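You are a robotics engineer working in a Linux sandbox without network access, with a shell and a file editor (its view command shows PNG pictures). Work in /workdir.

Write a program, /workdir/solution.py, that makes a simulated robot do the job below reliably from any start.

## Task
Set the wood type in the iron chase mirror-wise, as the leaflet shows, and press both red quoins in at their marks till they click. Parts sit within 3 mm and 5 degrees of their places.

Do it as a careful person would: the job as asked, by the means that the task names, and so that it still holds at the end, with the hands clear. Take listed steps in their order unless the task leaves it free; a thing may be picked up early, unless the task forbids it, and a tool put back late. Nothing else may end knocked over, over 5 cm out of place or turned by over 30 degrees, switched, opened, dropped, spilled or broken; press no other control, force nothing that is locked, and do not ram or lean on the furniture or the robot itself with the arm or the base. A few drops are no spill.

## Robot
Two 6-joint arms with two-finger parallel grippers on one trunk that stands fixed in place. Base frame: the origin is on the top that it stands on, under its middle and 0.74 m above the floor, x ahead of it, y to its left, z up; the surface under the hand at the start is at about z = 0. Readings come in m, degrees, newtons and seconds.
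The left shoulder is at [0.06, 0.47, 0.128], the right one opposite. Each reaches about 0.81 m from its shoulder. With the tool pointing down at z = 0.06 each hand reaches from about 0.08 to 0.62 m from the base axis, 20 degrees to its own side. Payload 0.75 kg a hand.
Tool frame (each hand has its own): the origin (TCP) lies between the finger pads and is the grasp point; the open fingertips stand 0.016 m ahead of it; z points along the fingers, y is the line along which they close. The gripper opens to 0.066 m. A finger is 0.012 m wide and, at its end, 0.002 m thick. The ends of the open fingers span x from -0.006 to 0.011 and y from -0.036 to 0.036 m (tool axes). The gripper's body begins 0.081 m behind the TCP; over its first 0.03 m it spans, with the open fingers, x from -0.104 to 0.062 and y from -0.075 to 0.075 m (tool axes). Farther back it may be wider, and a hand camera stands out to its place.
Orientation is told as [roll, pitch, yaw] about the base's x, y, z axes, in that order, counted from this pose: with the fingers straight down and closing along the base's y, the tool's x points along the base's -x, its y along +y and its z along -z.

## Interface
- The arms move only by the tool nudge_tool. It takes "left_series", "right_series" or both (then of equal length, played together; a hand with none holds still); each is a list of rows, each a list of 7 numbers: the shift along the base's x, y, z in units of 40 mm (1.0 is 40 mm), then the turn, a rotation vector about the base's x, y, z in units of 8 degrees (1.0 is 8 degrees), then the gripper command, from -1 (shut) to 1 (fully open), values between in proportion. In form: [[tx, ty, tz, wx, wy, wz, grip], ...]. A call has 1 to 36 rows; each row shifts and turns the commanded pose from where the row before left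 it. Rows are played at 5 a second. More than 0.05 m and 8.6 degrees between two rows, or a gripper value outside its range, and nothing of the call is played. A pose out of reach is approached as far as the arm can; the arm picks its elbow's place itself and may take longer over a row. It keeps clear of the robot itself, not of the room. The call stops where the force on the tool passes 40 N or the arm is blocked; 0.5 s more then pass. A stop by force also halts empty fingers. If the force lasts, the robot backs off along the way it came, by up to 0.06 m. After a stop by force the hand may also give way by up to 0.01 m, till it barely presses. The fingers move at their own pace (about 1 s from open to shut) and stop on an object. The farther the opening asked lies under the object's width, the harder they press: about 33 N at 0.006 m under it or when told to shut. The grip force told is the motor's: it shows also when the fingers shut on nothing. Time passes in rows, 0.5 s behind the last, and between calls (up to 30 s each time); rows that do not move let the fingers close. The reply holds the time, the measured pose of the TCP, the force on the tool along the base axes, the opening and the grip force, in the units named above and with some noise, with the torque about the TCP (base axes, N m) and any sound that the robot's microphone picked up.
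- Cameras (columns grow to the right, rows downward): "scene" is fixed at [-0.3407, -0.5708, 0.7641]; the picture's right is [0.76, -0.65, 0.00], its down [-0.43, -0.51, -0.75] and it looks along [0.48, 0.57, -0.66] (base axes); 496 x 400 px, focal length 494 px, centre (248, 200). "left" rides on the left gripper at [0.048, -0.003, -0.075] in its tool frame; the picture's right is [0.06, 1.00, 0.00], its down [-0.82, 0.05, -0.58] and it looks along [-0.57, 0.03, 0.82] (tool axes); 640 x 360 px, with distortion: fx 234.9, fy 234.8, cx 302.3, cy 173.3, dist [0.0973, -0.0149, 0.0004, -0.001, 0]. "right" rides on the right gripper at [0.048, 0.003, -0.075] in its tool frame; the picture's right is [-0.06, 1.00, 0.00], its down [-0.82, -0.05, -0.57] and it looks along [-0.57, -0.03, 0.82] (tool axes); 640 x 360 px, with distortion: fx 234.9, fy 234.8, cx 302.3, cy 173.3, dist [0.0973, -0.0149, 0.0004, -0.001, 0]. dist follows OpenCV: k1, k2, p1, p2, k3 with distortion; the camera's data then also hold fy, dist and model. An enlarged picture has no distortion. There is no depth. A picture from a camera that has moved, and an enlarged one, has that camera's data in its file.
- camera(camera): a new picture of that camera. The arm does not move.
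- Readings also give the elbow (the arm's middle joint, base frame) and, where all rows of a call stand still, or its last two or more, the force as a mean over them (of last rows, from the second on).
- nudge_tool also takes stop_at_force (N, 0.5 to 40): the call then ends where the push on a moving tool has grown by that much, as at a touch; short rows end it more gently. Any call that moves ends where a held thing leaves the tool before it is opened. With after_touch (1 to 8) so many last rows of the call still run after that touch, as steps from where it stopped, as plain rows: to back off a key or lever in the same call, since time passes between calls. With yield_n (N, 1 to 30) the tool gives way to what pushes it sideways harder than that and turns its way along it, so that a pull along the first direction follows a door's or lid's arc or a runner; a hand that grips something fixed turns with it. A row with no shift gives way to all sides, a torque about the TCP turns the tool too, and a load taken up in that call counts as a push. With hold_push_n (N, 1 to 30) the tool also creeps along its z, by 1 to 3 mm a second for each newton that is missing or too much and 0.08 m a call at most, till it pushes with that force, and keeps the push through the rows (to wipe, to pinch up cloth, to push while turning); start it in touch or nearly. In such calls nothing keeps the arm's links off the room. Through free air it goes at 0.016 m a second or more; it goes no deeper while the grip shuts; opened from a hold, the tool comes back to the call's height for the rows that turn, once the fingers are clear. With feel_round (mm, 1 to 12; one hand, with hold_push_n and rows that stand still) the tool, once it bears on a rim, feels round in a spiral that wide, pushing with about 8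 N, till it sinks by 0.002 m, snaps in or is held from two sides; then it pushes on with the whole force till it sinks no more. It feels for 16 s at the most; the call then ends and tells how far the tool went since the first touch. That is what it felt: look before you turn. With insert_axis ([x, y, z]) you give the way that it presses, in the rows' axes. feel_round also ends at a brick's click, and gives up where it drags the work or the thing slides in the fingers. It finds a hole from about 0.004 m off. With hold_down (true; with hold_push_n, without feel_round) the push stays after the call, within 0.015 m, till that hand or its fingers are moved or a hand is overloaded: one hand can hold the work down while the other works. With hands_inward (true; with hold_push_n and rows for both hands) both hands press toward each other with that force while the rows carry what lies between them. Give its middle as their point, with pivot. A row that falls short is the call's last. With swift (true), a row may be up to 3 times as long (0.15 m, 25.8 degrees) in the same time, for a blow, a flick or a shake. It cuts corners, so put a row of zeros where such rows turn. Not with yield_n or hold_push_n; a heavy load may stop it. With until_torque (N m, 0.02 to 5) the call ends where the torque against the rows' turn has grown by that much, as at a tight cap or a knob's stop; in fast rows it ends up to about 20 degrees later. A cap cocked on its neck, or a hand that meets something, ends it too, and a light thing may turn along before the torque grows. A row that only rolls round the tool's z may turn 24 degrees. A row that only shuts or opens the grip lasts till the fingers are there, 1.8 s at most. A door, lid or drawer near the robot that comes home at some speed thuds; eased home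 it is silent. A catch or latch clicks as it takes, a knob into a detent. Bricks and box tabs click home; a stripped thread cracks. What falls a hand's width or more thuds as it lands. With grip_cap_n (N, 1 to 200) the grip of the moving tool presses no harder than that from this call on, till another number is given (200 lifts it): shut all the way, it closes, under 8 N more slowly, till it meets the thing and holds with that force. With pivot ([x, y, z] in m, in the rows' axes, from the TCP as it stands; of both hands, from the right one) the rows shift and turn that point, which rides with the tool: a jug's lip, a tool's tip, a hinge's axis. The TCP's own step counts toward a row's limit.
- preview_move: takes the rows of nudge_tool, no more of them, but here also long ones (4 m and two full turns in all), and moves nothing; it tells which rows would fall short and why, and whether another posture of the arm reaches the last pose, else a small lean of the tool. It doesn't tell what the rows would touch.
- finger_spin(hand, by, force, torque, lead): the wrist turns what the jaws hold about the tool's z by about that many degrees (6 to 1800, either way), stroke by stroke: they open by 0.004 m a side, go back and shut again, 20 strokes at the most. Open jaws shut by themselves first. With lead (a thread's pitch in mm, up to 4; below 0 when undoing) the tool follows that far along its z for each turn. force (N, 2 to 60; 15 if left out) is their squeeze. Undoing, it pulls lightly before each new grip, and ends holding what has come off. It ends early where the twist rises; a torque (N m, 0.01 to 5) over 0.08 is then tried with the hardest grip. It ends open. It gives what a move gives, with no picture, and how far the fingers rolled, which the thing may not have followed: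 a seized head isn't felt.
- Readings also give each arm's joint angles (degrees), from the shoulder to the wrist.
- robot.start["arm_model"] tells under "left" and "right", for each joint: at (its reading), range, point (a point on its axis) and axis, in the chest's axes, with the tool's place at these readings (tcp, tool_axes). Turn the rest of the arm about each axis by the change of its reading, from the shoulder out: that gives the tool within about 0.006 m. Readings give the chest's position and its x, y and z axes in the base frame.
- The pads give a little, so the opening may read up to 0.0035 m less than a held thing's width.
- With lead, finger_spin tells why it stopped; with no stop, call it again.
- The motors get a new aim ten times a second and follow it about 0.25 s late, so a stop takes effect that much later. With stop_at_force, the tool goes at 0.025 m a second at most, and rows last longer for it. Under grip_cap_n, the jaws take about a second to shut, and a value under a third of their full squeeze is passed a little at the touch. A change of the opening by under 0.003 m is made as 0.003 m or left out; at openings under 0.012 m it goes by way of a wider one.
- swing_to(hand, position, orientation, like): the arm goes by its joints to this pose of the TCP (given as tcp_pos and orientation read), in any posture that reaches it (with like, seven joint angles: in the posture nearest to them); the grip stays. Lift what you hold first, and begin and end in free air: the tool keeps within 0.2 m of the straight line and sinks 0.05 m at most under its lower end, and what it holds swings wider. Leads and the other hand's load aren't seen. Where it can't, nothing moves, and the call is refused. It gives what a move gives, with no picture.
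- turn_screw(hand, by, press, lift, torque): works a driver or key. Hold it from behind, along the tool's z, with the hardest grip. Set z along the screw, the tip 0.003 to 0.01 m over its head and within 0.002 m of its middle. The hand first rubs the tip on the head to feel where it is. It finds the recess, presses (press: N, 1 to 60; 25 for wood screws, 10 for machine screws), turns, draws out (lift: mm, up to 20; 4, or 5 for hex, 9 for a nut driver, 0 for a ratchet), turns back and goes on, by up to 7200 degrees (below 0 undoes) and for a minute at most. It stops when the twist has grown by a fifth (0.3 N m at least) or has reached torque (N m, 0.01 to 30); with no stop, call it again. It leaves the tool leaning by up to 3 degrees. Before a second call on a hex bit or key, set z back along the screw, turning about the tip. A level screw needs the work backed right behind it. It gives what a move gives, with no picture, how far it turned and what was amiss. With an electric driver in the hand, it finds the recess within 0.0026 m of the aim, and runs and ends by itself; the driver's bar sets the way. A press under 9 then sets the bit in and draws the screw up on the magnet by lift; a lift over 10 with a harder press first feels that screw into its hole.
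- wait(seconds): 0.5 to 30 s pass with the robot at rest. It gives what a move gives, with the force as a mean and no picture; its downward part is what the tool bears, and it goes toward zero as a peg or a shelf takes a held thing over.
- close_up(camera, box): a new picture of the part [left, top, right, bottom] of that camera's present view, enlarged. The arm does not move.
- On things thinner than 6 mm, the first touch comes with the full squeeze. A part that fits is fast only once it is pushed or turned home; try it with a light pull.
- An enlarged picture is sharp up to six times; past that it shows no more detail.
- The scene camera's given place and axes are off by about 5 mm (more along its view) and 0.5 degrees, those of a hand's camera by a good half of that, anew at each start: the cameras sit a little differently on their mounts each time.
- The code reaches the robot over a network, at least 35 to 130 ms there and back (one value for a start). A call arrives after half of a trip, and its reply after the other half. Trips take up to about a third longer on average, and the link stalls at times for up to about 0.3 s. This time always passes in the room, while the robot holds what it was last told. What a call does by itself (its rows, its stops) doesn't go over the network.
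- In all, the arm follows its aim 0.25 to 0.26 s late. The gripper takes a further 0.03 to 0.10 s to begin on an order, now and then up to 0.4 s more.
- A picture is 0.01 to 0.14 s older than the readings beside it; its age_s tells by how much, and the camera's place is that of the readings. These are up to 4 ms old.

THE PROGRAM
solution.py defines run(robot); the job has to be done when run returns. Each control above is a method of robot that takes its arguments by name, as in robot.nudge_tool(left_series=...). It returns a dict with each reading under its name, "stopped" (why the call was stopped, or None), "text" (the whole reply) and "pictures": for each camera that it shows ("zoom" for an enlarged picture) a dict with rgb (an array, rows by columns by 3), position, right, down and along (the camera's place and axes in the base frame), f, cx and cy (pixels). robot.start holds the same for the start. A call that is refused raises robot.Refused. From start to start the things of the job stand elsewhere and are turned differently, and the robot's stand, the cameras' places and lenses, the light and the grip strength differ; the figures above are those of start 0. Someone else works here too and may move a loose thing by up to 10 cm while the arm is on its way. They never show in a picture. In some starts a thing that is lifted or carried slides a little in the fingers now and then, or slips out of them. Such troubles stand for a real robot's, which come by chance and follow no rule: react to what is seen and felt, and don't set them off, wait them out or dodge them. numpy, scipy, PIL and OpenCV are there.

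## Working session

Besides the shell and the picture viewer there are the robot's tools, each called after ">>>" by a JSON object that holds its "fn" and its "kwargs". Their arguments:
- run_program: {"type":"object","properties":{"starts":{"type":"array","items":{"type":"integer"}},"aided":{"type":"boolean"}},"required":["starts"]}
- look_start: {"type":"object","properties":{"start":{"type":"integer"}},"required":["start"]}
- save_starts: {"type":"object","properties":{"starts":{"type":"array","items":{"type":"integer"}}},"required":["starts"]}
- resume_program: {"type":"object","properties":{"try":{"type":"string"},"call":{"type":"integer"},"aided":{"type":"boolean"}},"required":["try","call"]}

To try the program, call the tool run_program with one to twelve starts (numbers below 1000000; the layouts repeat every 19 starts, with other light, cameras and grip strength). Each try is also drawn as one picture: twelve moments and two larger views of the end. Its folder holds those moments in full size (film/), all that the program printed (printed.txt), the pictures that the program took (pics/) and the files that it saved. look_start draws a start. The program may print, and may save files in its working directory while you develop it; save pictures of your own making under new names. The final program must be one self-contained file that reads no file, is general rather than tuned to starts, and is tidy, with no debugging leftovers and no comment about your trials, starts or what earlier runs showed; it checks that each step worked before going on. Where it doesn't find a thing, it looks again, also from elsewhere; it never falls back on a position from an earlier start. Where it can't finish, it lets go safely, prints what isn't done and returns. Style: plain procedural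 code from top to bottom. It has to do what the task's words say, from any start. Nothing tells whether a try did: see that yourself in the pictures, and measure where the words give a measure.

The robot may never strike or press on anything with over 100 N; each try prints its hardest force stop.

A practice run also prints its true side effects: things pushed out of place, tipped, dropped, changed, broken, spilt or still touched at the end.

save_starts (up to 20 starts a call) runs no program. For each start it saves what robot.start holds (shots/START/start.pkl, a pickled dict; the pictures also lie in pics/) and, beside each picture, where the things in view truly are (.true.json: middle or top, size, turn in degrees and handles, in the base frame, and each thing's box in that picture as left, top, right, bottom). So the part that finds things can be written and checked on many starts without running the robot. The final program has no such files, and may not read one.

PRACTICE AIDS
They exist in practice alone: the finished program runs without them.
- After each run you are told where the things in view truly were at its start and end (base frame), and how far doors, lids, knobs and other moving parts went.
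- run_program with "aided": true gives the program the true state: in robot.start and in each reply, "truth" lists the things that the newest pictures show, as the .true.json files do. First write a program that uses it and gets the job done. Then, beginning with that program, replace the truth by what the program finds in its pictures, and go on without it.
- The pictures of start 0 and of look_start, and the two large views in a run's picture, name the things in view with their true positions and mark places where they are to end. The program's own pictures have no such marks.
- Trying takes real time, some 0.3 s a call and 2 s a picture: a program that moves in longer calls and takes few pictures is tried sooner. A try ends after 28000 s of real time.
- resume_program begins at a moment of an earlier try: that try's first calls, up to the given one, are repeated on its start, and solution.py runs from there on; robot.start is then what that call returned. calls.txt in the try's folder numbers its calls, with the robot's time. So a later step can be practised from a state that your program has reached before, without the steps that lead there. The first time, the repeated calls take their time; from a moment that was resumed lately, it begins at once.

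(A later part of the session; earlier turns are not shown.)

```bash
cd /workdir; cat src/f_plan.py src/g_hand.py
```

```text
# ---------------------------------------------------------------- planning

HOVER = 45          # how far above its grip the hand comes and goes
PASSING = 36        # how far the jaws open when a part is passed from hand to hand
OWN_ROOM = 150      # how far from the axis of its own base an arm holds a lifted part at least
SIDE = 730          # how far the robot may go to either side of the chase, clear of the room's walls
FINGER_POINTS = np.array([(x, y, z) for z in (0, 5, 10, 16, 23, 32, 45, 60)
                          for x in np.linspace(-5 - 0.36 * z, 5 + 0.2 * z, 3) for y in (0.1 * z, 2 + 0.45 * z)]
                         + [(27, 24, 61), (-32, 36, 75), (18, 30, 84)])
BODY_POINTS = np.array([(x, y * side, z) for side in (1, -1) for x, y, z in (
    (62, 21, 79), (75, 21, 98), (75, 21, 140), (25, 75, 97), (-35, 75, 97), (25, 75, 130), (-35, 75, 130),
    (-72, 45, 97), (-108, 18, 97), (-108, 18, 135), (30, 35, 190), (-30, 35, 190), (30, 30, 250), (-30, 30, 250))])


def hand_points(opening):
    finger = FINGER_POINTS + Y * opening / 2
    return np.r_[finger, finger * (1, -1, 1), BODY_POINTS]


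def stacked(solids):
    return np.array([np.resize(solid, (10, 4)) for solid in solids])


def clearance(points, solids):
    """For each point, how far it is from the nearest of the stacked solids at least."""
    return (solids[..., :3] @ points.T - solids[..., 3:]).max(1).min(0)


def room_without(job, part):
    """The solids that the hand has to keep off while it deals with this part."""
    sides = [prism(rect(-900, 900, y, y + 500), 0, 900, shift(y=job.chase[1, 3]))[0] for y in (SIDE, -SIDE - 500)]
    return stacked(solids_of(other for other in job.parts if other is not part) + grown([job.leaflet], 8) + sides
                   + [moved(job.chase, solid) for solid in CHASE.solids] + grown(TRUNK, 10))


def hand_room(hand, opening, room):
    points = apply(hand, hand_points(opening))
    body = len(BODY_POINTS)
    gaps = clearance(points, room)
    return min(gaps[:-body].min(), gaps[-body:].min() - 7, points[-body:, 2].min() - 7)


def trunk_room(hand, opening):
    return clearance(apply(hand, hand_points(opening)), stacked(TRUNK)).min()


def awkwardness(arm, hand):
    """How badly a pose suits the arm; infinite where it is out of reach."""
    q = joints_to(arm, shift(z=HOVER) @ hand)
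    if not in_range(arm, q, 4.5 * DEG):
        return np.inf
    _, _, elbow, _, pitch, roll = q / DEG
    excess = np.array([(55 - elbow) / 12, (35 - pitch) / 12, (pitch - 105) / 8, (abs(roll) - 145) / 12,
                       tilt_of(hand) / DEG / 22])
    return (excess.clip(0) ** 2).sum()


def cost_at(arm, hand, opening, room):
    cost = awkwardness(arm, hand)
    if cost == np.inf:
        return cost
    gap = hand_room(hand, opening, room)
    return cost + (max(0, 11 - gap) / 4) ** 2 if gap > 1 else np.inf


def route(job, arm, goal):
    """The stops of a way through free air to the goal, drawn in and lifted as far as need be."""
    room = room_without(job, arm.load and arm.load.part)

    def gap(hand):
        gaps = [hand_room(hand, arm.opening if arm.load is None else arm.width, room)]
        if arm.load:
            points = apply(hand @ inv(arm.load.grip), part_points(arm.load.part.kind))
            gaps += [clearance(points, room).min(), points[:, 2].min()]
        return min(gaps)

    def drawn_in(hand, reach, lift):
        line = (hand[:3, 3] - arm.shoulder) * (1, 1, 0)
        radius = np.linalg.norm(line)
        return shift(*line * (np.clip(radius, 240, reach) / radius - 1) + Z * lift) @ hand

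    enough = min(9, gap(arm.hand) - 1, gap(goal) - 1)
    best = (-np.inf, [goal])
    for detour in (None, (480, 25), (400, 25), (320, 25), (400, 80), (280, 80)):
        stops = [drawn_in(hand, *detour) for hand in (arm.hand, goal) if detour] + [goal]
        if all(within_reach(arm, stop) for stop in stops):
            hands = [hand_at(arm, q) for start, end in zip([arm.hand] + stops, stops)
                     for q in path(arm, start, end, 70)]
            least = min(gap(hand) if trunk_room(hand, arm.width) > 30 or apart(hand, goal)[0] < 90
                        or apart(hand, arm.hand)[0] < 90 else 0 for hand in hands)
            if least >= enough:
                return stops
            best = max(best, (least, stops), key=lambda one: one[0])
    return best[1]


def go_round(job, arm, goal):
    for stop in route(job, arm, goal):
        move(arm, stop, 120 if arm.load else 200)


def travel(job, arm, goal):
    """Takes the hand to the goal, once the other hand is out of the way."""
    for other in job.arms:
        if other is not arm and apart(other.hand, station(other, *REST))[0] > 30:
            go_round(job, other, station(other, *REST))
    go_round(job, arm, goal)


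def allowed(arm, hand, opening):
    """Whether the robot, which keeps clear of itself, lets the hand go there."""
    if trunk_room(hand, opening) > 40:
        return True
    line = (hand[:3, 3] - arm.shoulder) * (1, 1, 0)
    stops = [shift(*line * (300 / np.linalg.norm(line) - 1) + Z * 90) @ hand, shift(z=HOVER) @ hand, hand]
    aims = [tool_at(arm, q) for start, end in zip([arm.hand] + stops, stops) for q in path(arm, start, end, 500)]
    rows = [row[:6] + [2 * opening / OPEN - 1] for row in rows_for(arm, aims, 10)]
    return 'short' not in arm.robot.preview_move(**{arm.name + '_series': rows})['text']


def span(kind, grip):
    """The part's width between the jaws."""
    return abs(grip[:3, 1]) @ kind.size


def open_for(kind, grip):
    return min(span(kind, grip) + 14, OPEN)


def setting_grips(kind):
    """The grips (the hand in the part's frame) with which a part can go into the chase."""
    height = 14 if kind is QUOIN else kind.size[2] / 2 - 0.5
    leans = (0, 10, -10) + (20, -20) * (kind is not QUOIN and kind is not THICK)
    return [shift(z=height + 0.04 * abs(lean)) @ turn(Z * yaw) @ turn(Y * lean * DEG)
            for yaw in (0, np.pi) for lean in leans]


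def lies_flat(kind, pose):
    """Whether the part is a reglet on its side, which one hand alone cannot stand up."""
    return kind.long and abs(pose[2, 2]) < 0.5


def moving_grips(kind, pose, depth):
    """The grips, this far below its top at the most, with which a part can be lifted from wherever it lies."""
    grips = []
    up = pose[2, :3]
    for jaws in np.r_[np.eye(3), -np.eye(3)]:
        if abs(jaws) @ kind.size < 50 and abs(jaws @ up) < 0.6:
            level = np.eye(4)
            level[:3, 0] = np.cross(jaws, up) / np.linalg.norm(np.cross(jaws, up))
            level[:3, 1:3] = np.c_[jaws, np.cross(level[:3, 0], jaws)]
            half = abs(level[:3, 2]) @ kind.size / 2
            height, leans = max(2 * half - depth, half, 7.5), (0, 15, -15, -27, 38, -36, 47)
            if lies_flat(kind, pose):
                height, leans = 3, leans[:3]
            level[:3, 3] = kind.middle[:3, 3] + level[:3, 2] * (height - half)
            grips += [level @ turn(Y * lean * DEG) for lean in leans]
    return grips


def uprightness(kind, pose):
    """The part's pose, told in that one of its like-looking ways which stands most upright."""
    return max((pose @ half for half in kind.turns), key=lambda T: round(T[2, 2], 3))


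def free_rests(job, kind, room, count, up):
    """Poses on free table in which a part could be put down, each with a cost for being cramped.

    The part either keeps this one of its directions up, or is turned a quarter toward upright.
    """
    faces = [turn(axis * np.pi / 2) for axis in (0 * X, X, -X, Y, -Y, 2 * Y)]
    now = max(faces, key=lambda face: face[2, :3] @ up)
    faces = [grounded(kind, face @ inv(kind.middle)) for face in faces
             if face is now or 0.5 < face[2, 2] - now[2, 2] < 1.5]
    points = part_points(kind)
    for _ in range(12 * count):
        x, y, yaw = job.dice.uniform(30, 480), job.dice.normal(0, 170), job.dice.uniform(-np.pi, np.pi)
        pose = upright(x, y, 0, yaw) @ faces[job.dice.integers(len(faces))]
        corners = apply(pose, points)
        gap = clearance(corners, room).min()
        if gap > 12 and corners[:, 0].min() > 0 and abs(y) < 450:
            yield pose, (max(0, 28 - gap) / 10) ** 2
            count -= 1
            if not count:
                return


def endings_for(job, kind, place, failed=()):
    """The arms and grips that can hold a part at this place in the chase, the best first."""
    outside = stacked(grown([job.leaflet], 15) + grown(TRUNK, 32))
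    endings = []
    for arm in job.arms:
        for grip in setting_grips(kind):
            hand = job.chase @ place @ grip
            cost = cost_at(arm, hand, span(kind, grip) + 5, outside) + awkwardness(arm, hand)
            endings += [(cost + distrust(failed, arm, grip), arm, grip, half) for half in kind.turns[:2]]
    return sorted(endings, key=lambda ending: ending[0])


def distrust(failed, arm, grip):
    """A cost for an arm and a grip with which more than one of these steps has failed."""
    return 5 * max(0, sum(step.arm is arm and apart(step.grip, grip)[1] < 3 * DEG for step in failed) - 1)


def plan(job, part, place, failed):
    """The next step for a part: an arm, a grip, and a pose on the table if it has to be put down on its way."""
    kind = part.kind
    part.pose = uprightness(kind, part.pose)
    room = room_without(job, part)
    endings = endings_for(job, kind, place, failed)

    def straight_in(pose, ask):
        best = Record(cost=np.inf)
        for cost, arm, grip, half in endings if pose[2, 2] > 0.98 else ():
            if cost < best.cost:
                hand, opening = pose @ half @ grip, open_for(kind, grip)
                cost += cost_at(arm, hand, opening, room)
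                if cost < best.cost and (allowed(arm, hand, opening) if ask else trunk_room(hand, opening) > 32):
                    best = Record(cost=cost, arm=arm, grip=grip, opening=opening, half=half, rest=None)
        return best

    def outlook(pose):
        if pose[2, 2] > 0.98:
            return min(straight_in(pose, False).cost, 25 + abs(pose[1, 3]) / 40)
        righting = [cost_at(arm, pose @ grip, open_for(kind, grip), room) for grip in moving_grips(kind, pose, 13)
                    if tilt_of(grip) < tilt_of(pose) - 25 * DEG for arm in job.arms]
        return 32 - 20 * pose[2, 2] + min(righting + [18])

    best = straight_in(part.pose, True)
    if best.cost < 6:
        return best
    for spare, depth, brush in ((14, 13, 0), (7, 8, 0), (5, 7, 2)):
        picks = [(cost_at(arm, part.pose @ grip, span(kind, grip) + spare, room - (0, 0, 0, brush))
                  + distrust(failed, arm, grip), arm, grip)
                 for arm in job.arms for grip in moving_grips(kind, part.pose, depth)]
        picks = [(cost, arm, grip) for cost, arm, grip in sorted(picks, key=lambda pick: pick[0])
                 if cost < np.inf and allowed(arm, part.pose @ grip, span(kind, grip) + spare)]
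        if picks and lies_flat(kind, part.pose):
            cost, arm, grip = picks[0]
            return Record(cost=cost, arm=arm, grip=grip, opening=span(kind, grip) + spare, half=np.eye(4), rest=None)
        rests = [(cramp + 5 + outlook(pose), pose)
                 for pose, cramp in free_rests(job, kind, room, 400 * bool(picks), part.pose[2, :3])]
        for ahead, pose in sorted(rests, key=lambda rest: rest[0]):
            for cost, arm, grip in picks:
                if cost + ahead >= best.cost:
                    break
                put = way_down(arm, kind, grip, pose, room)
                if cost + ahead + put.cost < best.cost:
                    best = Record(cost=cost + ahead + put.cost, arm=arm, grip=grip, opening=span(kind, grip) + spare,
                                  half=np.eye(4), rest=put)
        if best.cost < np.inf:
            return best
    part.barred = True
    raise Trouble('no hand can get at the %s' % kind.name)


def way_down(arm, kind, grip, pose, room):
    """How to let go of a part so that it comes to lie in this pose; it may tip the last few degrees."""
    best = Record(cost=np.inf)
    lean = np.arctan2(-(pose @ grip)[2, 0], (pose @ grip)[2, 2]) / DEG
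    if abs((pose @ grip)[2, 1]) > 0.1:
        return best
    for tip in (0, 8, 15) if abs(lean) > 30 else (0,):
        if -40 < lean - tip * np.sign(lean) < 52:
            release = grounded(kind, pose @ grip @ turn(-Y * tip * np.sign(lean) * DEG) @ inv(grip))
            hand, opening = release @ grip, open_for(kind, grip)
            cost = cost_at(arm, hand, opening, room) + (tip / 10) ** 2
            if cost < best.cost and trunk_room(hand, opening) > 32:
                best = Record(cost=cost, pose=pose, release=release)
    return best


def meeting(job, giver, taker):
    """Where, over free table, a reglet is best held out edge up, and the two grips: a hand on either slope of it."""
    kind, room = giver.load.part.kind, room_without(job, giver.load.part)
    helds = [half @ giver.load.grip for half in kind.turns if (half @ giver.load.grip)[1, 2] > 0.5]
    grips = [shift(60 * end, 0, 5) @ turn(Y * end * 20 * DEG) @ turn(Z * yaw) for end in (1, -1) for yaw in (0, np.pi)]
    best = Record(cost=np.inf)
    for rest, cramp in free_rests(job, kind, room, 400, Z):
        pose = shift(z=70) @ rest @ turn(X * np.pi / 4)
        for held, grip in ((held, grip) for held in helds for grip in grips):
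            wrists = apply(pose @ held, PALM * Z) - apply(pose @ grip, PALM * Z)
            if giver.side * wrists[1] > 120 and held[0, 2] * grip[0, 3] < 5:
                cost = cramp + sum(cost_at(arm, pose @ hand, PASSING, room) + 50 * (trunk_room(pose @ hand, OPEN) < 50)
                                   for arm, hand in ((giver, held), (taker, grip)))
                if cost < best.cost:
                    best = Record(cost=cost, pose=pose, held=held, grip=grip)
    if best.cost == np.inf:
        raise Trouble('there is no room to pass the %s from hand to hand' % kind.name)
    return best


# ---------------------------------------------------------------- handling

def around(kind, pose, margin):
    return apply(pose, kind.corners + margin * np.sign(kind.corners - kind.middle[:3, 3]) * (1, 1, 0.3))


def in_the_way(job, part):
    """The solids that may hide a part."""
    return solids_of(other for other in job.parts if other is not part) + [moved(job.chase, solid)
                                                                          for solid in CHASE.solids]


def nearest_like(kind, pose, expected):
    return min((pose @ half for half in kind.turns), key=lambda T: apart(T, expected)[1])


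def lose(job, part):
    """Notes that a part has gone from its place, so that it is sought round there."""
    job.parts = [other for other in job.parts if other is not part]
    job.lost.append(Record(kind=part.kind, spot=middle_of(part.kind, part.pose)))
    if part.slot:
        part.slot.part = None


def identify(job, arm, part):
    """Makes sure, from close by, what the part is and how it lies; returns its pose as this arm sees it."""
    find_parts(job, [look(arm)])
    kind, level = part.kind, apply(part.pose, part.kind.corners)[:, 2].min()
    view, others = look(arm, around(kind, part.pose, 16)), in_the_way(job, part)
    found = fit_part(view, kind, part.pose, looseness(kind, part.pose, 3, 2.5, 0.6, 3), others, 4)
    if not part.sure or found.share < 0.7:
        fallen = kind if kind is QUOIN or part.pose[2, 2] < 0.9 or part.sure else None
        kinds = [other for other in KINDS if (other.colour, other.long) == (kind.colour, kind.long)
                 and (other is kind or part.pose[2, 2] > 0.9)]
        points = middle_of(kind, part.pose) + [x * part.pose[:3, 0] * max(1, kind.size[0] / 40) + y * part.pose[:3, 1]
                                               + z * part.pose[:3, 2] for x in (-9, 9) for y in (-9, 9) for z in (-9, 9)]
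        found = max(match(view, kinds, points, level, fallen, others) + [found], key=merit)
    note('identify', part, found, view)
    if found.share < 0.55 or found.hits < min(1.2 * found.kind.size[:2].sum(), 120):
        lose(job, part)
        raise Trouble('the %s is not where it was' % kind.name)
    seen = nearest_like(found.kind, found.pose, part.pose)
    distance, angle = apart(seen @ found.kind.middle, part.pose @ kind.middle)
    part.kind, part.pose, part.sure = found.kind, grounded(found.kind, seen, level), True
    job.parts = [other for other in job.parts if other is part or other.slot or not overlap(part, other)]
    if found.kind is not kind or distance > 9 or angle > 8 * DEG:
        raise Trouble('the %s lies otherwise than thought' % found.kind.name)
    return seen


def check_grip(job, arm):
    """Measures how the held part sits between the fingers; tells whether it could be made out."""
    kind, grip = arm.load.part.kind, arm.load.grip
    if arm.width < span(kind, grip) - 4:
        raise Trouble('the %s has slipped out' % kind.name)
    view = look(arm, None if kind.long else around(kind, arm.hand @ inv(grip), 8))
    spread = carried(grip, sigmas(1.5, 0.4, 0.15 if kind.long else 1.5, 0.6, 1.5, 0.6))
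    found = fit_part(view, kind, view.hand @ inv(grip), spread, reach=2.5)
    if found.share < 0.72:
        starts = [view.hand @ shift(x, 0, z) @ turn(Y * pitch * DEG) @ inv(grip)
                  for x in (-4, 0, 4) for z in ((0,) if kind.long else (0, -4)) for pitch in range(-24, 25, 8)]
        other = max((fit_part(view, kind, T, 1.5 * spread) for T in starts), key=merit)
        found = other if merit(other) > merit(found) + 15 else found
    note('grip', arm.load.part, found, view)
    if found.share > 0.45:
        arm.load.grip = inv(found.pose) @ view.hand
    return found.share > 0.45


def take_hold(arm, part, pose, grip):
    """Closes in on a part that is seen in this pose, and shuts the jaws on it."""
    kind = part.kind
    settle(arm, pose @ grip, 1.3, 50)
    grip = inv(pose) @ arm.hand
    set_jaws(arm, 0)
    if abs(arm.width + 1 - span(kind, grip)) > 3:
        raise Trouble('the jaws have missed the %s' % kind.name)
    square = max(np.r_[np.eye(3), -np.eye(3)], key=lambda axis: axis @ grip[:3, 1])
    grip[:3, :3] = turn(np.cross(grip[:3, 1], square))[:3, :3] @ grip[:3, :3]
    grip[:3, 3] -= square * (square @ (grip - kind.middle)[:3, 3])
    arm.load = Record(part=part, grip=grip)


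def pick_up(job, part, step):
    kind, arm, grip = part.kind, step.arm, step.grip
    arm.opening = OPEN
    hover = shift(z=HOVER) @ part.pose @ grip
    lookout = shift(z=20) @ hover @ shift(x=50)
    afar = kind.long and cost_at(arm, shift(z=-30) @ lookout, OPEN, room_without(job, part)) < 30
    travel(job, arm, lookout if afar else hover)
    count = len(job.parts)
    seen = identify(job, arm, part)
    if len(job.parts) > count and hand_room(seen @ grip, step.opening, room_without(job, part)) < 1:
        raise Trouble('something has come to lie beside the %s' % kind.name)
    arm.opening = step.opening
    move(arm, shift(z=20) @ seen @ grip, 80)
    view = look(arm, None if kind.long else around(kind, seen, 7))
    found = fit_part(view, kind, seen, looseness(kind, seen, 1, 1, 0.3, 0.5), in_the_way(job, part), 2.5)
    note('second', part, found, view)
    if found.share < 0.45:
        raise Trouble('the %s is no longer below the hand' % kind.name)
    take_hold(arm, part, found.pose, grip)
    line = (arm.hand[:3, 3] - arm.shoulder) * (1, 1, 0)
    move(arm, shift(*line * max(0, OWN_ROOM / np.linalg.norm(line) - 1) + Z * HOVER) @ arm.hand, 60)
    check_grip(job, arm)


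def let_go(arm, pose, gap):
    """Stops pressing, opens the jaws by this gap and rises from the part, which is left in this pose."""
    part = arm.load.part
    ease_off(arm, 1.5)
    opening = max(span(part.kind, arm.load.grip) + gap, 12.5)
    part.pose, arm.load = pose, None
    set_jaws(arm, opening)
    move(arm, shift(z=HOVER) @ arm.hand, 40)


def put_down(job, arm, rest):
    part = arm.load.part
    travel(job, arm, shift(z=HOVER) @ rest.release @ arm.load.grip)
    part.pose = arm.hand @ inv(arm.load.grip)
    find_parts(job, [look(arm)])
    if clearance(apply(rest.pose, part_points(part.kind)), room_without(job, part)).min() < 8:
        raise Trouble('the place for the %s is taken' % part.kind.name)
    check_grip(job, arm)
    hand = rest.release @ arm.load.grip
    move(arm, shift(z=6) @ hand, 60)
    move(arm, shift(z=-1.5) @ hand, 20, (0, 0, -1.5))
    let_go(arm, shift(*(arm.hand - hand)[:2, 3]) @ rest.pose, 12)


def hand_over(job, giver):
    """Passes a reglet that was lifted on its side to the other hand, which takes it by its upright faces."""
    taker = next(arm for arm in job.arms if arm is not giver)
    part, kind = giver.load.part, giver.load.part.kind
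    way = meeting(job, giver, taker)
    giver.load.grip = way.held
    travel(job, giver, way.pose @ way.held)
    check_grip(job, giver)
    part.pose = giver.hand @ inv(giver.load.grip)
    taker.opening = PASSING
    go_round(job, taker, part.pose @ way.grip @ shift(z=80))
    move(taker, part.pose @ way.grip @ shift(z=28), 60)
    view = look(taker)
    found = search(view, kind, part.pose, looseness(kind, part.pose, 4, 4, 1, 1))
    note('pass', part, found, view, inv(part.pose) @ found.pose)
    try:
        take_hold(taker, part, found.pose if found.share > 0.45 else part.pose, way.grip)
        giver.load = None
    finally:
        empty = taker if giver.load else giver
        set_jaws(empty, PASSING)
        move(empty, empty.hand @ shift(z=80), 50)
```

```bash
cd /workdir; cat src/h_set.py; cat dev/t11.py; cat dev/r16.py; cat dev/drop.json
```

```text
# ---------------------------------------------------------------- work in the chase

def see_chase(job, view):
    """The chase's pose as this view shows it, which takes up what error is left in the arm's readings."""
    if view.arm.load:
        view.arm.load.part.pose = view.hand @ inv(view.arm.load.grip)
    spread = carried(inv(job.chase) @ view.hand, sigmas(2.5, 2.5, 2.5, 0.6, 0.6, 0.6))
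    found = fit(view, CHASE, job.chase, spread, (12, 6, 3, 2), solids_of(job.parts))
    note('chase', None, found, view)
    return found.pose if found.share > 0.4 else job.chase


def standing(kind, place):
    """A place in the chase, set right for a part that stands flat on its floor and between its walls."""
    return upright(place[0, 3], 0 if kind.long else place[1, 3], 0, heading(place))


def measure(job, view, chase, part, guesses):
    """Finds a part standing on the chase's floor near one of these places; tells whether it is there."""
    kind = part.kind
    others = [moved(chase @ inv(job.chase), solid) for solid in in_the_way(job, part)]
    found = max((fit_part(view, kind, chase @ guess, looseness(kind, guess, 1.5, 0.4, 0.4, 1.5), others, 2)
                 for guess in guesses), key=merit)
    place = inv(chase) @ found.pose
    note('place', part, found, view, place)
    if found.share < 0.55 or place[2, 3] > 2.5 or tilt_of(place) > 3 * DEG:
        return False
    part.pose = job.chase @ standing(kind, place)
    return True


def place_of(job, part):
    return inv(job.chase) @ part.pose


def shortfall(job, slot):
    """How far the slot's part has yet to go toward the far wall."""
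    return (slot.home - place_of(job, slot.part))[0, 3]


def measure_close(job, arm, part):
    """Measures a part in the chase from right above it."""
    place = place_of(job, part)
    chase = see_chase(job, look(arm))
    view = look(arm, None if part.kind.long else around(part.kind, chase @ place, 10))
    return (measure(job, view, chase, part, [shift(x) @ place for x in (0, -3, 3)])
            or measure(job, view, chase, part, [shift(x, y) @ place @ turn(Z * yaw * DEG * 42 / part.kind.size.max())
                                                for x in (-8, -4, 0, 4) for y in (-6, -2, 2) for yaw in (-10, 0, 10)]))


def inspect(job, slots):
    """Measures where the parts of these slots lie, from above and if need be from close by."""
    if not slots:
        return
    x = np.mean([slot.home[0, 3] for slot in slots])
    room = room_without(job, None)
    hands = [job.chase @ shift(x, 0, 125) @ turn(X * lean * DEG) @ turn(Z * np.pi) for lean in (0, 12, -12)]
    _, arm, hand = min(((cost_at(arm, shift(z=-HOVER) @ hand, OPEN, room) + 0.1 * k, arm, hand)
                        for arm in job.arms for k, hand in enumerate(hands)), key=lambda way: way[0])
    arm.opening = OPEN
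    travel(job, arm, hand)
    view = look(arm, apply(job.chase, [(x - 65, -112, WALL), (x - 65, 112, WALL), (x + 65, 0, WALL)]))
    chase = see_chase(job, view)
    for slot in slots:
        part = slot.part
        guesses = [shift(x) @ place_of(job, part) for x in np.arange(shortfall(job, slot), -slot.short - 9, -3)]
        if not measure(job, view, chase, part, guesses):
            _, arm, grip, _ = endings_for(job, part.kind, place_of(job, part))[0]
            arm.opening = OPEN
            travel(job, arm, shift(z=HOVER) @ part.pose @ grip)
            if not measure_close(job, arm, part):
                lose(job, part)


def way_in(job, slot):
    """The pose in which a slot's part is set down, and how far to the right of it it first comes down."""
    def corners(slots):
        return np.concatenate([apply(place_of(job, other.part), other.kind.corners) for other in slots if other.part])

    start, gap = grounded(slot.kind, shift(x=-slot.short) @ slot.home @ turn(X * slot.rock)), slot.gap
    if slot.kind is THIN:
        start[0, 3] = corners(slot.after)[:, 0].min() - slot.short - THIN.size[1] / 2
    elif slot.after:
        gap += np.clip(apply(start, slot.kind.corners)[:, 1].max() - corners(slot.after)[:, 1].min(), 0, 12)
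    return start, gap


def press_part(arm, chase, pose, force):
    """Brings the held part to a pose in the chase and presses; gives the pose that it has got to."""
    move(arm, chase @ pose @ arm.load.grip, 20, chase[:3, :3] @ force)
    return inv(chase) @ arm.hand @ inv(arm.load.grip)


def set_down(job, arm, slot):
    """Brings the held part down on the chase's floor, against what lies to its left.

    A quoin stays back till its foot is past the reglet's top, and comes forward before it meets the wall's.
    """
    start, gap = way_in(job, slot)
    left = apply(start, slot.kind.corners)[:, 1].max()
    tilted = shift(y=left) @ turn(-X * slot.tilt) @ shift(y=-left) @ start
    low, weight = shift(0, -gap, slot.low) @ tilted, 2 * bool(slot.tilt)
    for back in (3, 4.5, 1.5) if slot.kind is QUOIN else (0, 0, 0):
        travel(job, arm, job.chase @ shift(-back, -gap, 35) @ tilted @ arm.load.grip)
        if not check_grip(job, arm):
            raise Trouble('the %s cannot be made out in the hand' % slot.kind.name)
        chase = see_chase(job, look(arm))
        settle(arm, chase @ shift(-back, -gap, 19 if slot.tilt else 24) @ tilted @ arm.load.grip)
        if slot.tilt:
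            for x, z in ((-back, 11), (0, 10)) if slot.kind is QUOIN else ((0, 6),):
                press_part(arm, chase, shift(x, 0, z) @ low, (0, 0, 0))
                trace('near', inv(chase @ tilted) @ arm.hand @ inv(arm.load.grip))
            place = press_part(arm, chase, low, (slot.lean, 0, -weight))
        else:
            settle(arm, chase @ low @ arm.load.grip, 1.2, 40)
            place = inv(chase) @ arm.hand @ inv(arm.load.grip)
        trace('low', inv(tilted) @ place)
        aside = 0.5
        for force in (4.5, 7, 10) if (place - low)[2, 3] < 6 else ():
            for pose in [shift(z=slot.low) @ tilted] * (force < 5) + [start]:
                down = 3 if pose is start else weight
                place = press_part(arm, chase, shift(y=aside) @ pose, (slot.lean, force, -down))
                aside = np.clip(place[1, 3] - pose[1, 3], -3, 7)
                trace('down' if pose is start else 'left', inv(start) @ place)
            if place[2, 3] < 4.5:
                return chase
        move(arm, arm.hand, 30, (0, 0, 0))
        move(arm, shift(z=30) @ arm.hand, 30)
    raise Trouble('the %s does not go down into its place' % slot.kind.name)


def press_home(arm):
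    """Presses the held quoin down, harder and harder, till it clicks."""
    for force in (7, 11, 15, 19, 23, 26, 29, 32):
        before = len(arm.sounds)
        move(arm, arm.hand, 20, -force * Z)
        trace('press %d' % force, inv(job_chase(arm)) @ arm.hand @ inv(arm.load.grip), arm)
        if 'snap' in arm.sounds[before:]:
            return
    raise Trouble('the quoin does not click')


def insert(job, arm, slot):
    part = arm.load.part
    chase = set_down(job, arm, slot)
    place = standing(part.kind, inv(chase) @ arm.hand @ inv(arm.load.grip))
    if part.kind is QUOIN:
        press_home(arm)
        place = nearest_like(QUOIN, slot.home, place)
    before = len(arm.sounds)
    let_go(arm, job.chase @ place, 4)
    set_jaws(arm, OPEN)
    if 'pop' in arm.sounds[before:]:
        raise Trouble('the quoin has come loose again')
    slot.part, part.slot = part, slot
    if part.kind is not QUOIN and not measure_close(job, arm, part):
        inspect(job, [slot])
    if slot.part is None:
        raise Trouble('the %s is not where it was set down' % part.kind.name)


def push_home(job, slots):
    """Pushes parts toward the far wall with the tips of the shut fingers, leaning so that they lie flat on them."""
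    fingers = [turn(-Y * 24 * DEG) @ shift(x=-2) @ turn(Z * yaw) for yaw in (np.pi / 2, -np.pi / 2)]
    outside = stacked(grown([job.leaflet], 15) + grown(TRUNK, 25))
    forme = np.concatenate([apply(place_of(job, part), part_points(part.kind)) for part in job.parts if part.slot])
    lanes = [np.clip(place_of(job, slot.part)[1, 3], 13 - BREADTH, BREADTH - 13) for slot in slots]
    behind = [shift(forme[abs(forme[:, 1] - y) < 10, 0].min() - 5, y) for y in lanes]
    _, arm, tips = min(((sum(cost_at(arm, job.chase @ spot @ tips, 0, outside) for spot in behind), arm, tips)
                        for arm in job.arms for tips in fingers), key=lambda way: way[0])
    arm.opening = OPEN
    travel(job, arm, job.chase @ shift(z=50) @ behind[len(slots) // 2] @ tips)
    chase = see_chase(job, look(arm))
    set_jaws(arm, 0)
    for slot, spot in zip(slots, behind):
        first, last = (12.5, 8.5) if slot.kind is THICK else (6, 5.5)
        home = shift(slot.home[0, 3] - slot.kind.size[1] / 2, spot[1, 3], last)
        move(arm, chase @ shift(z=30) @ spot @ tips, 60)
        settle(arm, chase @ shift(z=first) @ spot @ tips, 2, 40)
        move(arm, chase @ home @ tips, 20, chase[:3, 0] * 5.5)
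        trace('push ' + slot.kind.name, inv(home) @ inv(chase) @ arm.hand @ inv(tips))
        move(arm, shift(*chase[:3, :3] @ (-5, 0, 1)) @ arm.hand, 30, (0, 0, 0))
        trace('back', inv(home) @ inv(chase) @ arm.hand @ inv(tips))
        move(arm, shift(*chase[:3, :3] @ (-6, 0, 22)) @ arm.hand, 50)
    move(arm, shift(z=30) @ arm.hand, 60)




import sys; sys.path.insert(0,'/workdir/dev')
import hooks, dbg, json, pickle
CFG=json.load(open('/workdir/dev/drop.json'))
def drop(job,kind,x,y,yaw,h=36):
    part=min((p for p in job.parts if p.kind.name==kind and not p.slot),key=lambda p:-p.pose[2,2])
    slot=next(s for st in job.stages for s in st.slots if s.kind.name==kind and s.part is None)
    for k in range(4):
        step=plan(job,part,way_in(job,slot)[0],[]);tell(part,step)
        part.pose=part.pose@step.half;pick_up(job,part,step);arm=step.arm
        if not step.rest: break
        put_down(job,arm,step.rest)
    travel(job,arm,job.chase@shift(x,y,h)@turn(Z*yaw*DEG)@shift(*-slot.home[:3,3])@slot.home@arm.load.grip)
    set_jaws(arm,66);part.pose,arm.load=arm.hand@inv(arm.load.grip),None
    move(arm,shift(z=40)@arm.hand,60);lose(job,part)
def after_resume(job):
    R=job.arms[0].robot
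    for d in CFG['drops']:
        drop(job,*d)
        if CFG['solve']:
            slot=next(s for st in job.stages for s in st.slots if s.kind.name==d[0] and s.part is None)
            while slot.part is None and slot.tries<12:
                try:
                    recover(job)
                    if not next_step(job): break
                except Trouble: pass
            print(d,'->',slot.part is not None)
        else:
            dbg.save(globals(),job,'drop_%04d.pkl'%R.n)
            look_round(job,job.lost.pop().spot)
    if CFG['solve']: set_forme(job);wind_up(job);print(faults(job))
dbg.attach(globals(), resume=lambda robot: CFG['job'])
import sys;sys.path.insert(0,'/workdir/dev')
import hooks,dbg,numpy as np,types,cv2,pickle,glob,time
import sol as S
def load(run,f):
    job=dbg.restore(vars(S),f,None);L=hooks.read(run);base=int(open(f'/workdir/runs/{run}/dbg.txt').read().split('\n')[0].split(']')[0][1:])
    first=[n for n in range(1,len(L)) if L[n][0]!='preview_move'][0]-1
    n0=job.n-(base-first);views=[];arms={a.name:a for a in job.arms}
    for name,k,r in L[n0+1:n0+40]:
        if name=='close_up' or len(views)==6: break
        if name=='nudge_tool':
            for a in job.arms: S.take_readings(a,r)
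        if name=='camera':
            a=arms[k['camera']]
            if a.hand[2,3]<150: break
            views.append(S.new_view(a,hooks.unpack(r)['pictures'][k['camera']]))
    return job,views
if __name__=='__main__':
    run=sys.argv[1];kinds={k.name:k for k in S.KINDS};ims=[]
    for f in sorted(glob.glob(f'/workdir/runs/{run}/drop_*.pkl')):
      for name in sys.argv[2:] or [None]:
        job,views=load(run,f);lost=job.lost[-1];kind=kinds[name] if name else lost.kind;n=len(job.parts);t=time.time();T=[]
        S.trace=lambda w,P: T.append((w,np.round(S.untwist(P)/(1,1,1,S.DEG,S.DEG,S.DEG)).astype(int).tolist()))
        S.find_perched(job,views,kind,lost.spot)
        T.sort(key=lambda t:-float(t[0].split()[1]))
        print(f[-8:],kind.name,len(views),lost.spot.round(),'%.0fs'%(time.time()-t),'FOUND' if len(job.parts)>n else 'none',T[:1],[t[0][6:] for t in T[1:9]])
        for v in views[::2]:
            p=job.parts[-1] if len(job.parts)>n else None
            fd=p and S.fit_part(v,kind,p.pose,S.looseness(kind,p.pose,.1,.1,.1,.1),S.solids_of(job.parts[:-1])+S.fixtures(job))
            uv=S.project(v,S.apply(S.inv(v.camera),(lost.spot*(1,1,0.5))[None]))[0].astype(int).clip(0,(639,359))
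            im=cv2.copyMakeBorder(hooks.draw(S,v,fd,k=2),160,160,160,160,0);ims.append(im[uv[1]*2:uv[1]*2+320,uv[0]*2:uv[0]*2+320])
    hooks.montage(ims,n=min(6,len(ims)),size=(260,260))
{"job":"/workdir/runs/037_start4054/jobs/0492.pkl","solve":false,"drops":[["letter P",25,-40,20],["quoin",-10,84,10],["thick reglet",-25,30,-25,40]]}
```

```bash
cd /workdir; cat src/c_see.py; ls runs | tail -20; ls runs/039_start4054 runs/038*
```

```text
# ---------------------------------------------------------------- pictures

# One finger of the shut hand: a pointed prism, and the bow behind it.
FINGER = ([(4.97, 0, 0), (4.97, 1.94, 0), (-4.97, 0, 0), (-4.97, 1.94, 0),
           (16.8, 6, 60), (16.8, 28.9, 60), (-31.9, 7.6, 75), (-31.9, 35.7, 75)],
          [(16, 5.5, 54), (16, 24, 54), (26, 7, 61), (26, 24, 61), (27, 8, 74), (27, 24, 74),
           (18, 8, 84), (18, 30, 84), (-30, 8, 80), (-30, 30, 80)])
FINGER_EDGES = np.array([[(4.97, 1.84, 0), (13.1, 20.46, 41.35)], [(-4.97, -0.1, 0), (-28.77, 6.6, 66.35)],
                         [(4.97, -0.1, 0), (-4.97, -0.1, 0)]])


def tones(rgb):
    """Lightness, warmth and greenness, on a scale that depends little on the light."""
    return np.log(rgb + np.float32(50)) @ np.float32([(16.7, 35, -17.5), (16.7, 0, 35), (16.7, -35, -17.5)])


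def told_camera(picture):
    T = shift(*np.array(picture['position']) * 1000)
    T[:3, :3] = Rotation.from_matrix(np.array([picture[k] for k in ('right', 'down', 'along')]).T).as_matrix()
    return T


def project(view, points):
    """Pixels of points that are given in the camera's frame."""
    depth = np.maximum(points[..., 2], 1.0)
    x, y = points[..., 0] / depth, points[..., 1] / depth
    k1, k2, p1, p2 = view.dist[:4]
    r = np.minimum(x * x + y * y, 4.0)
    swell = 1 + k1 * r + k2 * r * r
    x, y = x * swell + 2 * p1 * x * y + p2 * (r + 2 * x * x), y * swell + p1 * (r + 2 * y * y) + 2 * p2 * x * y
    return np.stack([x, y], -1) * view.focal + view.centre


def finger_mask(view, arm):
    mask = np.zeros(view.rgb.shape[:2], np.uint8)
    margin = int(1.6 * view.focal[0] / 100) + 1
    for side in (1, -1):
        for hull in FINGER:
            corners = (np.array(hull) + Y * arm.width / 2) * (1, side, 1)
            lines = corners[:, None] + np.linspace(0, 1, 12)[:, None, None, None] * (corners - corners[:, None])
            pixels = project(view, apply(inv(arm.mount), lines.reshape(-1, 3)))
            cv2.fillConvexPoly(mask, cv2.convexHull(pixels.clip(-5000, 5000).astype(np.int32)), 1)
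    return cv2.dilate(mask, cv2.getStructuringElement(cv2.MORPH_ELLIPSE, (2 * margin + 1,) * 2)) > 0


def new_view(arm, picture):
    """A picture with its camera; one that is enlarged more than twice is shrunk to that."""
    shrink = min(1.0, 480 / picture['f'])
    rgb = cv2.resize(picture['rgb'], None, fx=shrink, fy=shrink, interpolation=cv2.INTER_AREA)
    view = Record(rgb=rgb, dist=picture.get('dist', (0, 0, 0, 0)), arm=arm,
                  focal=np.array([picture['f'], picture.get('fy', picture['f'])]) * shrink,
                  centre=np.array([picture['cx'], picture['cy']]) * shrink - 0.5)
    view.q = joints_for(arm, told_camera(picture) @ inv(arm.told_mount) @ inv(TIPS))
    view.hand = hand_at(arm, view.q)
    view.camera = view.hand @ arm.mount
    view.tones = tones(rgb)
    view.covered = finger_mask(view, arm)
    return view


def look(arm, around=None):
    """A picture from the hand's camera, enlarged round these points if any are given."""
    if around is None:
        view = arm.lens = new_view(arm, arm.robot.camera(camera=arm.name)['pictures'][arm.name])
    else:
        pixels = project(arm.lens, apply(inv(arm.hand @ arm.mount), around))
        size = np.array(arm.lens.rgb.shape[1::-1])
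        half = size / 2 * np.clip((np.ptp(pixels, axis=0) / size).max(), 1 / 4, 1)
        middle = np.clip((pixels.min(0) + pixels.max(0)) / 2, half, size - half)
        box = [float(v) for v in (*middle - half, *middle + half)]
        view = new_view(arm, arm.robot.close_up(camera=arm.name, box=box)['pictures']['zoom'])
    arm.q, arm.hand = view.q, view.hand
    return view


# ---------------------------------------------------------------- edge models
# A model has a bevel, solids (convex, as planes) that hide things, and marks: points on its edges,
# each with the edge's direction and the normals of the two faces that meet there.
# Where it gleams, the rim of its upper face shows more clearly than its outline.

TRUENESS = 0.2          # how far a model's edges may be from the true ones
BLEED = 0.032           # how much the light side of a soft edge spreads into the dark one


def rect(x0, x1, y0, y1):
    return [(x0, y0), (x1, y0), (x1, y1), (x0, y1)]


def new_model(solids, marks, bevel=0, gleams=False, **more):
    return Record(solids=solids, marks=marks, bevel=bevel, gleams=gleams, **more)


def moved(T, solid):
    normals = solid[:, :3] @ T[:3, :3].T
    return np.c_[normals, solid[:, 3] + normals @ T[:3, 3]]


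def prism(outline, low, high, T=np.eye(4)):
    """A solid from an anticlockwise outline, with its upper, lower and upright edges."""
    outline = np.array(outline, float)
    side = np.roll(outline, -1, 0) - outline
    normals = np.c_[side[:, 1], -side[:, 0], 0 * side[:, 0]] / np.linalg.norm(side, axis=1)[:, None]
    foot, top = (np.c_[outline, np.full(len(outline), z)] for z in (low, high))
    up = np.tile(Z, (len(outline), 1))
    solid = np.r_[np.c_[normals, (normals * foot).sum(1)], [(0, 0, 1, high), (0, 0, -1, -low)]]
    edges = np.array([np.stack([top, np.roll(top, -1, 0), normals, up], 1),
                      np.stack([foot, np.roll(foot, -1, 0), normals, -up], 1),
                      np.stack([foot, top, normals, np.roll(normals, 1, 0)], 1)]) @ T[:3, :3].T
    edges[:, :, :2] += T[:3, 3]
    return moved(T, solid), edges


def marks_on(edges, step):
    marks = []
    for start, end, one, other in edges:
        length = np.linalg.norm(end - start)
        count = max(1, round(length / step))
        marks += [(start + (k + 0.5) / count * (end - start), (end - start) / length, one, other)
                  for k in range(count)]
    return np.array(marks)


def hidden(points, eye, solids):
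    result = np.zeros(len(points), bool)
    for solid in solids:
        here = points @ solid[:, :3].T - solid[:, 3] + 0.1
        there = solid[:, :3] @ eye - solid[:, 3] + 0.1
        crossing = here / np.where(here == there, 1, here - there)
        enters = np.where((here > 0) & (there <= 0), crossing, 0).max(1)
        leaves = np.where((here <= 0) & (there > 0), crossing, 1).min(1)
        result |= (enters < leaves) & ~((here > 0) & (there > 0)).any(1)
    return result


def in_sight(view, points):
    """Which points (base frame) fall into the picture, clear of the fingers."""
    local = apply(inv(view.camera), points)
    pixels = project(view, local)
    inside = ((local[..., 2] > 20) & (np.hypot(local[..., 0], local[..., 1]) < 1.6 * local[..., 2])
              & (pixels > 3).all(-1) & (pixels < np.array(view.rgb.shape[1::-1]) - 4).all(-1))
    u, v = pixels[inside].astype(int).T
    inside[inside] = ~view.covered[v, u]
    return inside


def visible_marks(view, model, T, others=()):
    """The marks that the view shows, each moved to where the eye sees its bevelled edge."""
    eye = apply(inv(T), view.camera[:3, 3])
    marks = model.marks[in_sight(view, apply(T, model.marks[:, 0]))]
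    toward = (eye - marks[:, 0]) / np.linalg.norm(eye - marks[:, 0], axis=1)[:, None]
    facing = (toward[:, None] * marks[:, 2:]).sum(2)
    shown = ((facing.max(1) > 0.05) & ~hidden(marks[:, 0], eye, model.solids)
             & ~hidden(apply(T, marks[:, 0]), view.camera[:3, 3], others))
    share = np.where(facing.min(1) > 0, 0.5, abs(facing[:, 0]) > abs(facing[:, 1]))
    upward = marks[:, 2:] @ T[2, :3] * model.gleams
    share = np.where(upward.max(1) > 0.7, upward.argmax(1), share)[:, None]
    marks[:, 0] -= model.bevel * (share * marks[:, 2] + (1 - share) * marks[:, 3])
    return marks[shown]


def across(view, T, marks):
    """The marks' pixels and the directions across their edges in the picture."""
    local = inv(view.camera) @ T
    pixels = project(view, apply(local, marks[:, 0]))
    along = project(view, apply(local, marks[:, 0] + 0.1 * marks[:, 1])) - pixels
    return pixels, along[:, ::-1] * (1, -1) / (np.linalg.norm(along, axis=1)[:, None] + 1e-9)


def nearby_edges(view, pixels, normals, reach):
    """The four strongest edges across each pixel: how far off they lie, and how sure they are."""
    steps = np.arange(-reach - 1.5, reach + 1.6, 0.5)
    profile = 0
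    for aside in (-2, -1, 0, 1, 2):
        at = ((pixels + aside * normals[:, ::-1] * (-1, 1))[:, None] + steps[:, None] * normals[:, None])
        profile += cv2.remap(view.tones, at.astype(np.float32), None, cv2.INTER_LINEAR,
                             borderMode=cv2.BORDER_REPLICATE) / 5
    rise = profile[:, 2:] - profile[:, :-2]
    slope = np.linalg.norm(rise, axis=2)
    before, here, after = slope[:, :-2], slope[:, 1:-1], slope[:, 2:]
    softness = 0.25 / np.maximum(2 * here - after - before, 1e-6)
    bleed = BLEED * rise[:, 1:-1, 0] * np.clip(softness * here - 0.3, 0, 1.2)
    place = steps[2:-2] + softness * (after - before) + bleed
    power = np.where((here > before) & (here >= after), here, 0)
    best = np.argsort(-power, 1)[:, :4]
    return np.take_along_axis(place, best, 1), np.clip((np.take_along_axis(power, best, 1) - 0.9) / 2, 0, 1)


def fit(view, model, guess, spread, reaches=(8, 4, 2), others=(), start=None):
    """Lays the model's edges on the picture's, from a guess that may be off by the spread.

    Gives the pose, the share of the visible marks that found an edge, and the number of those.
    """
    z = np.zeros(spread.shape[1]) if start is None else start
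    for reach in reaches:
        T = guess @ twist(spread @ z)
        marks = visible_marks(view, model, T, others)
        if len(marks) < 6:
            return Record(pose=T, share=0.0, hits=0.0, count=0.0, strain=0.0, marks=marks)
        pixels, normals = across(view, T, marks)
        places, power = nearby_edges(view, pixels, normals, reach)

        def drift(pose):
            return ((project(view, apply(inv(view.camera) @ pose, marks[:, 0])) - pixels) * normals).sum(1)

        J = np.stack([drift(T @ twist(0.01 * column)) * 100 for column in spread.T], 1)
        scale = view.focal[0] / np.linalg.norm(apply(T, marks[:, 0]) - view.camera[:3, 3], axis=1).mean()
        for sigma in np.geomspace(0.6 * reach, max(1.1 if model.gleams else 0.5, 0.15 * reach, TRUENESS * scale), 6):
            gaps = places - drift(guess @ twist(spread @ z))[:, None]
            likely = power * np.exp(-0.5 * (gaps / sigma) ** 2)
            weights = likely / (likely.sum(1, keepdims=True) + 0.2) / (4 * sigma ** 2)
            z = z + np.linalg.solve(J.T @ (J * weights.sum(1)[:, None]) + np.eye(len(z)),
                                    J.T @ (weights * gaps).sum(1) - z)
    hit = likely.max(1)
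    clear = np.where(model.gleams & ((marks[:, 2:] @ T[2, :3]).max(1) < 0.7), 0.2, 1)
    return Record(pose=guess @ twist(spread @ z), share=hit @ clear / clear.sum(), hits=hit @ clear,
                  count=clear.sum(), strain=z @ z, marks=marks, hit=hit)


def merit(found):
    return found.hits - 0.4 * found.count - found.strain


def edge_maps(image, blur):
    """For eight directions: how near each pixel is to an edge that runs across that direction."""
    image = cv2.GaussianBlur(tones(image), (0, 0), 0.8)
    slopes = np.array([cv2.Sobel(image, -1, 1, 0), cv2.Sobel(image, -1, 0, 1)]) / 8
    gx, gy = np.take_along_axis(slopes, (slopes ** 2).sum(0).argmax(2)[None, ..., None], 3)[..., 0]
    power, angle = np.clip((np.hypot(gx, gy) - 0.6) / 1.8, 0, 1), np.arctan2(gy, gx)
    disc = cv2.getStructuringElement(cv2.MORPH_ELLIPSE, (2 * int(blur / 2) + 1,) * 2)
    return np.array([cv2.GaussianBlur(cv2.dilate(power * np.cos(angle - k * np.pi / 8) ** 16, disc), (0, 0), 0.6 * blur)
                     for k in range(8)])


def direction_index(normals):
    return np.round(np.arctan2(normals[..., 1], normals[..., 0]) / np.pi * 8).astype(int) % 8


def search(view, model, guess, spread, blur=6, others=()):
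    """Like fit, for a rough guess: tries thousands of poses and fits the most promising ones."""
    marks = visible_marks(view, model, guess, others)
    marks = marks[::max(1, len(marks) // 150)]
    if len(marks) < 6:
        return fit(view, model, guess, spread, others=others)
    maps = np.where(view.covered, 0.15, edge_maps(view.rgb, blur))
    maps = np.pad(maps, ((0, 0), (1, 1), (1, 1)), constant_values=0.15)
    draws = np.random.default_rng(0).normal(size=(4000, spread.shape[1])) * 1.1
    steps = draws @ spread.T
    points = np.einsum('kij,nj->kni', Rotation.from_rotvec(steps[:, 3:]).as_matrix(), marks[:, 0]) + steps[:, None, :3]
    pixels = project(view, apply(inv(view.camera) @ guess, points)) + 1.5
    u, v = pixels.clip(0, np.array(maps.shape[:0:-1]) - 1).astype(int).transpose(2, 0, 1)
    scores = maps[direction_index(across(view, guess, marks)[1]), v, u].mean(1)
    fits = [fit(view, model, guess, spread, (2 * blur, 8, 4, 2), others, draws[k]) for k in np.argsort(-scores)[:6]]
    return max(fits, key=merit)


def from_above(view, box, height, step):
    """The picture laid flat on the level plane at this height, and where it shows that plane."""
    x, y = np.meshgrid(np.arange(box[0], box[1], step), np.arange(box[2], box[3], step))
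    points = np.stack([x, y, np.full(x.shape, height)], -1)
    pixels = project(view, apply(inv(view.camera), points)).astype(np.float32)
    return cv2.remap(view.rgb, pixels, None, cv2.INTER_LINEAR).astype(np.float32), in_sight(view, points)


031_start3006
031_start3007
031_start3008
031_start3009
031_start3010
031_start38
037_start3004
037_start4025
037_start4027
037_start4035
037_start4040
037_start4054
037_start4061
037_start4062
037_start4065
037_start4066
037_start4074
037_start4085
038_start4054
039_start4054
runs/038_start4054:
calls.txt
cases.pkl
dbg.txt
film
film.png
fit
jobs
log.pkl
pics
printed.txt
solution.py

runs/039_start4054:
calls.txt
cases.pkl
dbg.txt
drop_0525.pkl
film
film.png
fit
log.pkl
pics
printed.txt
solution.py
```

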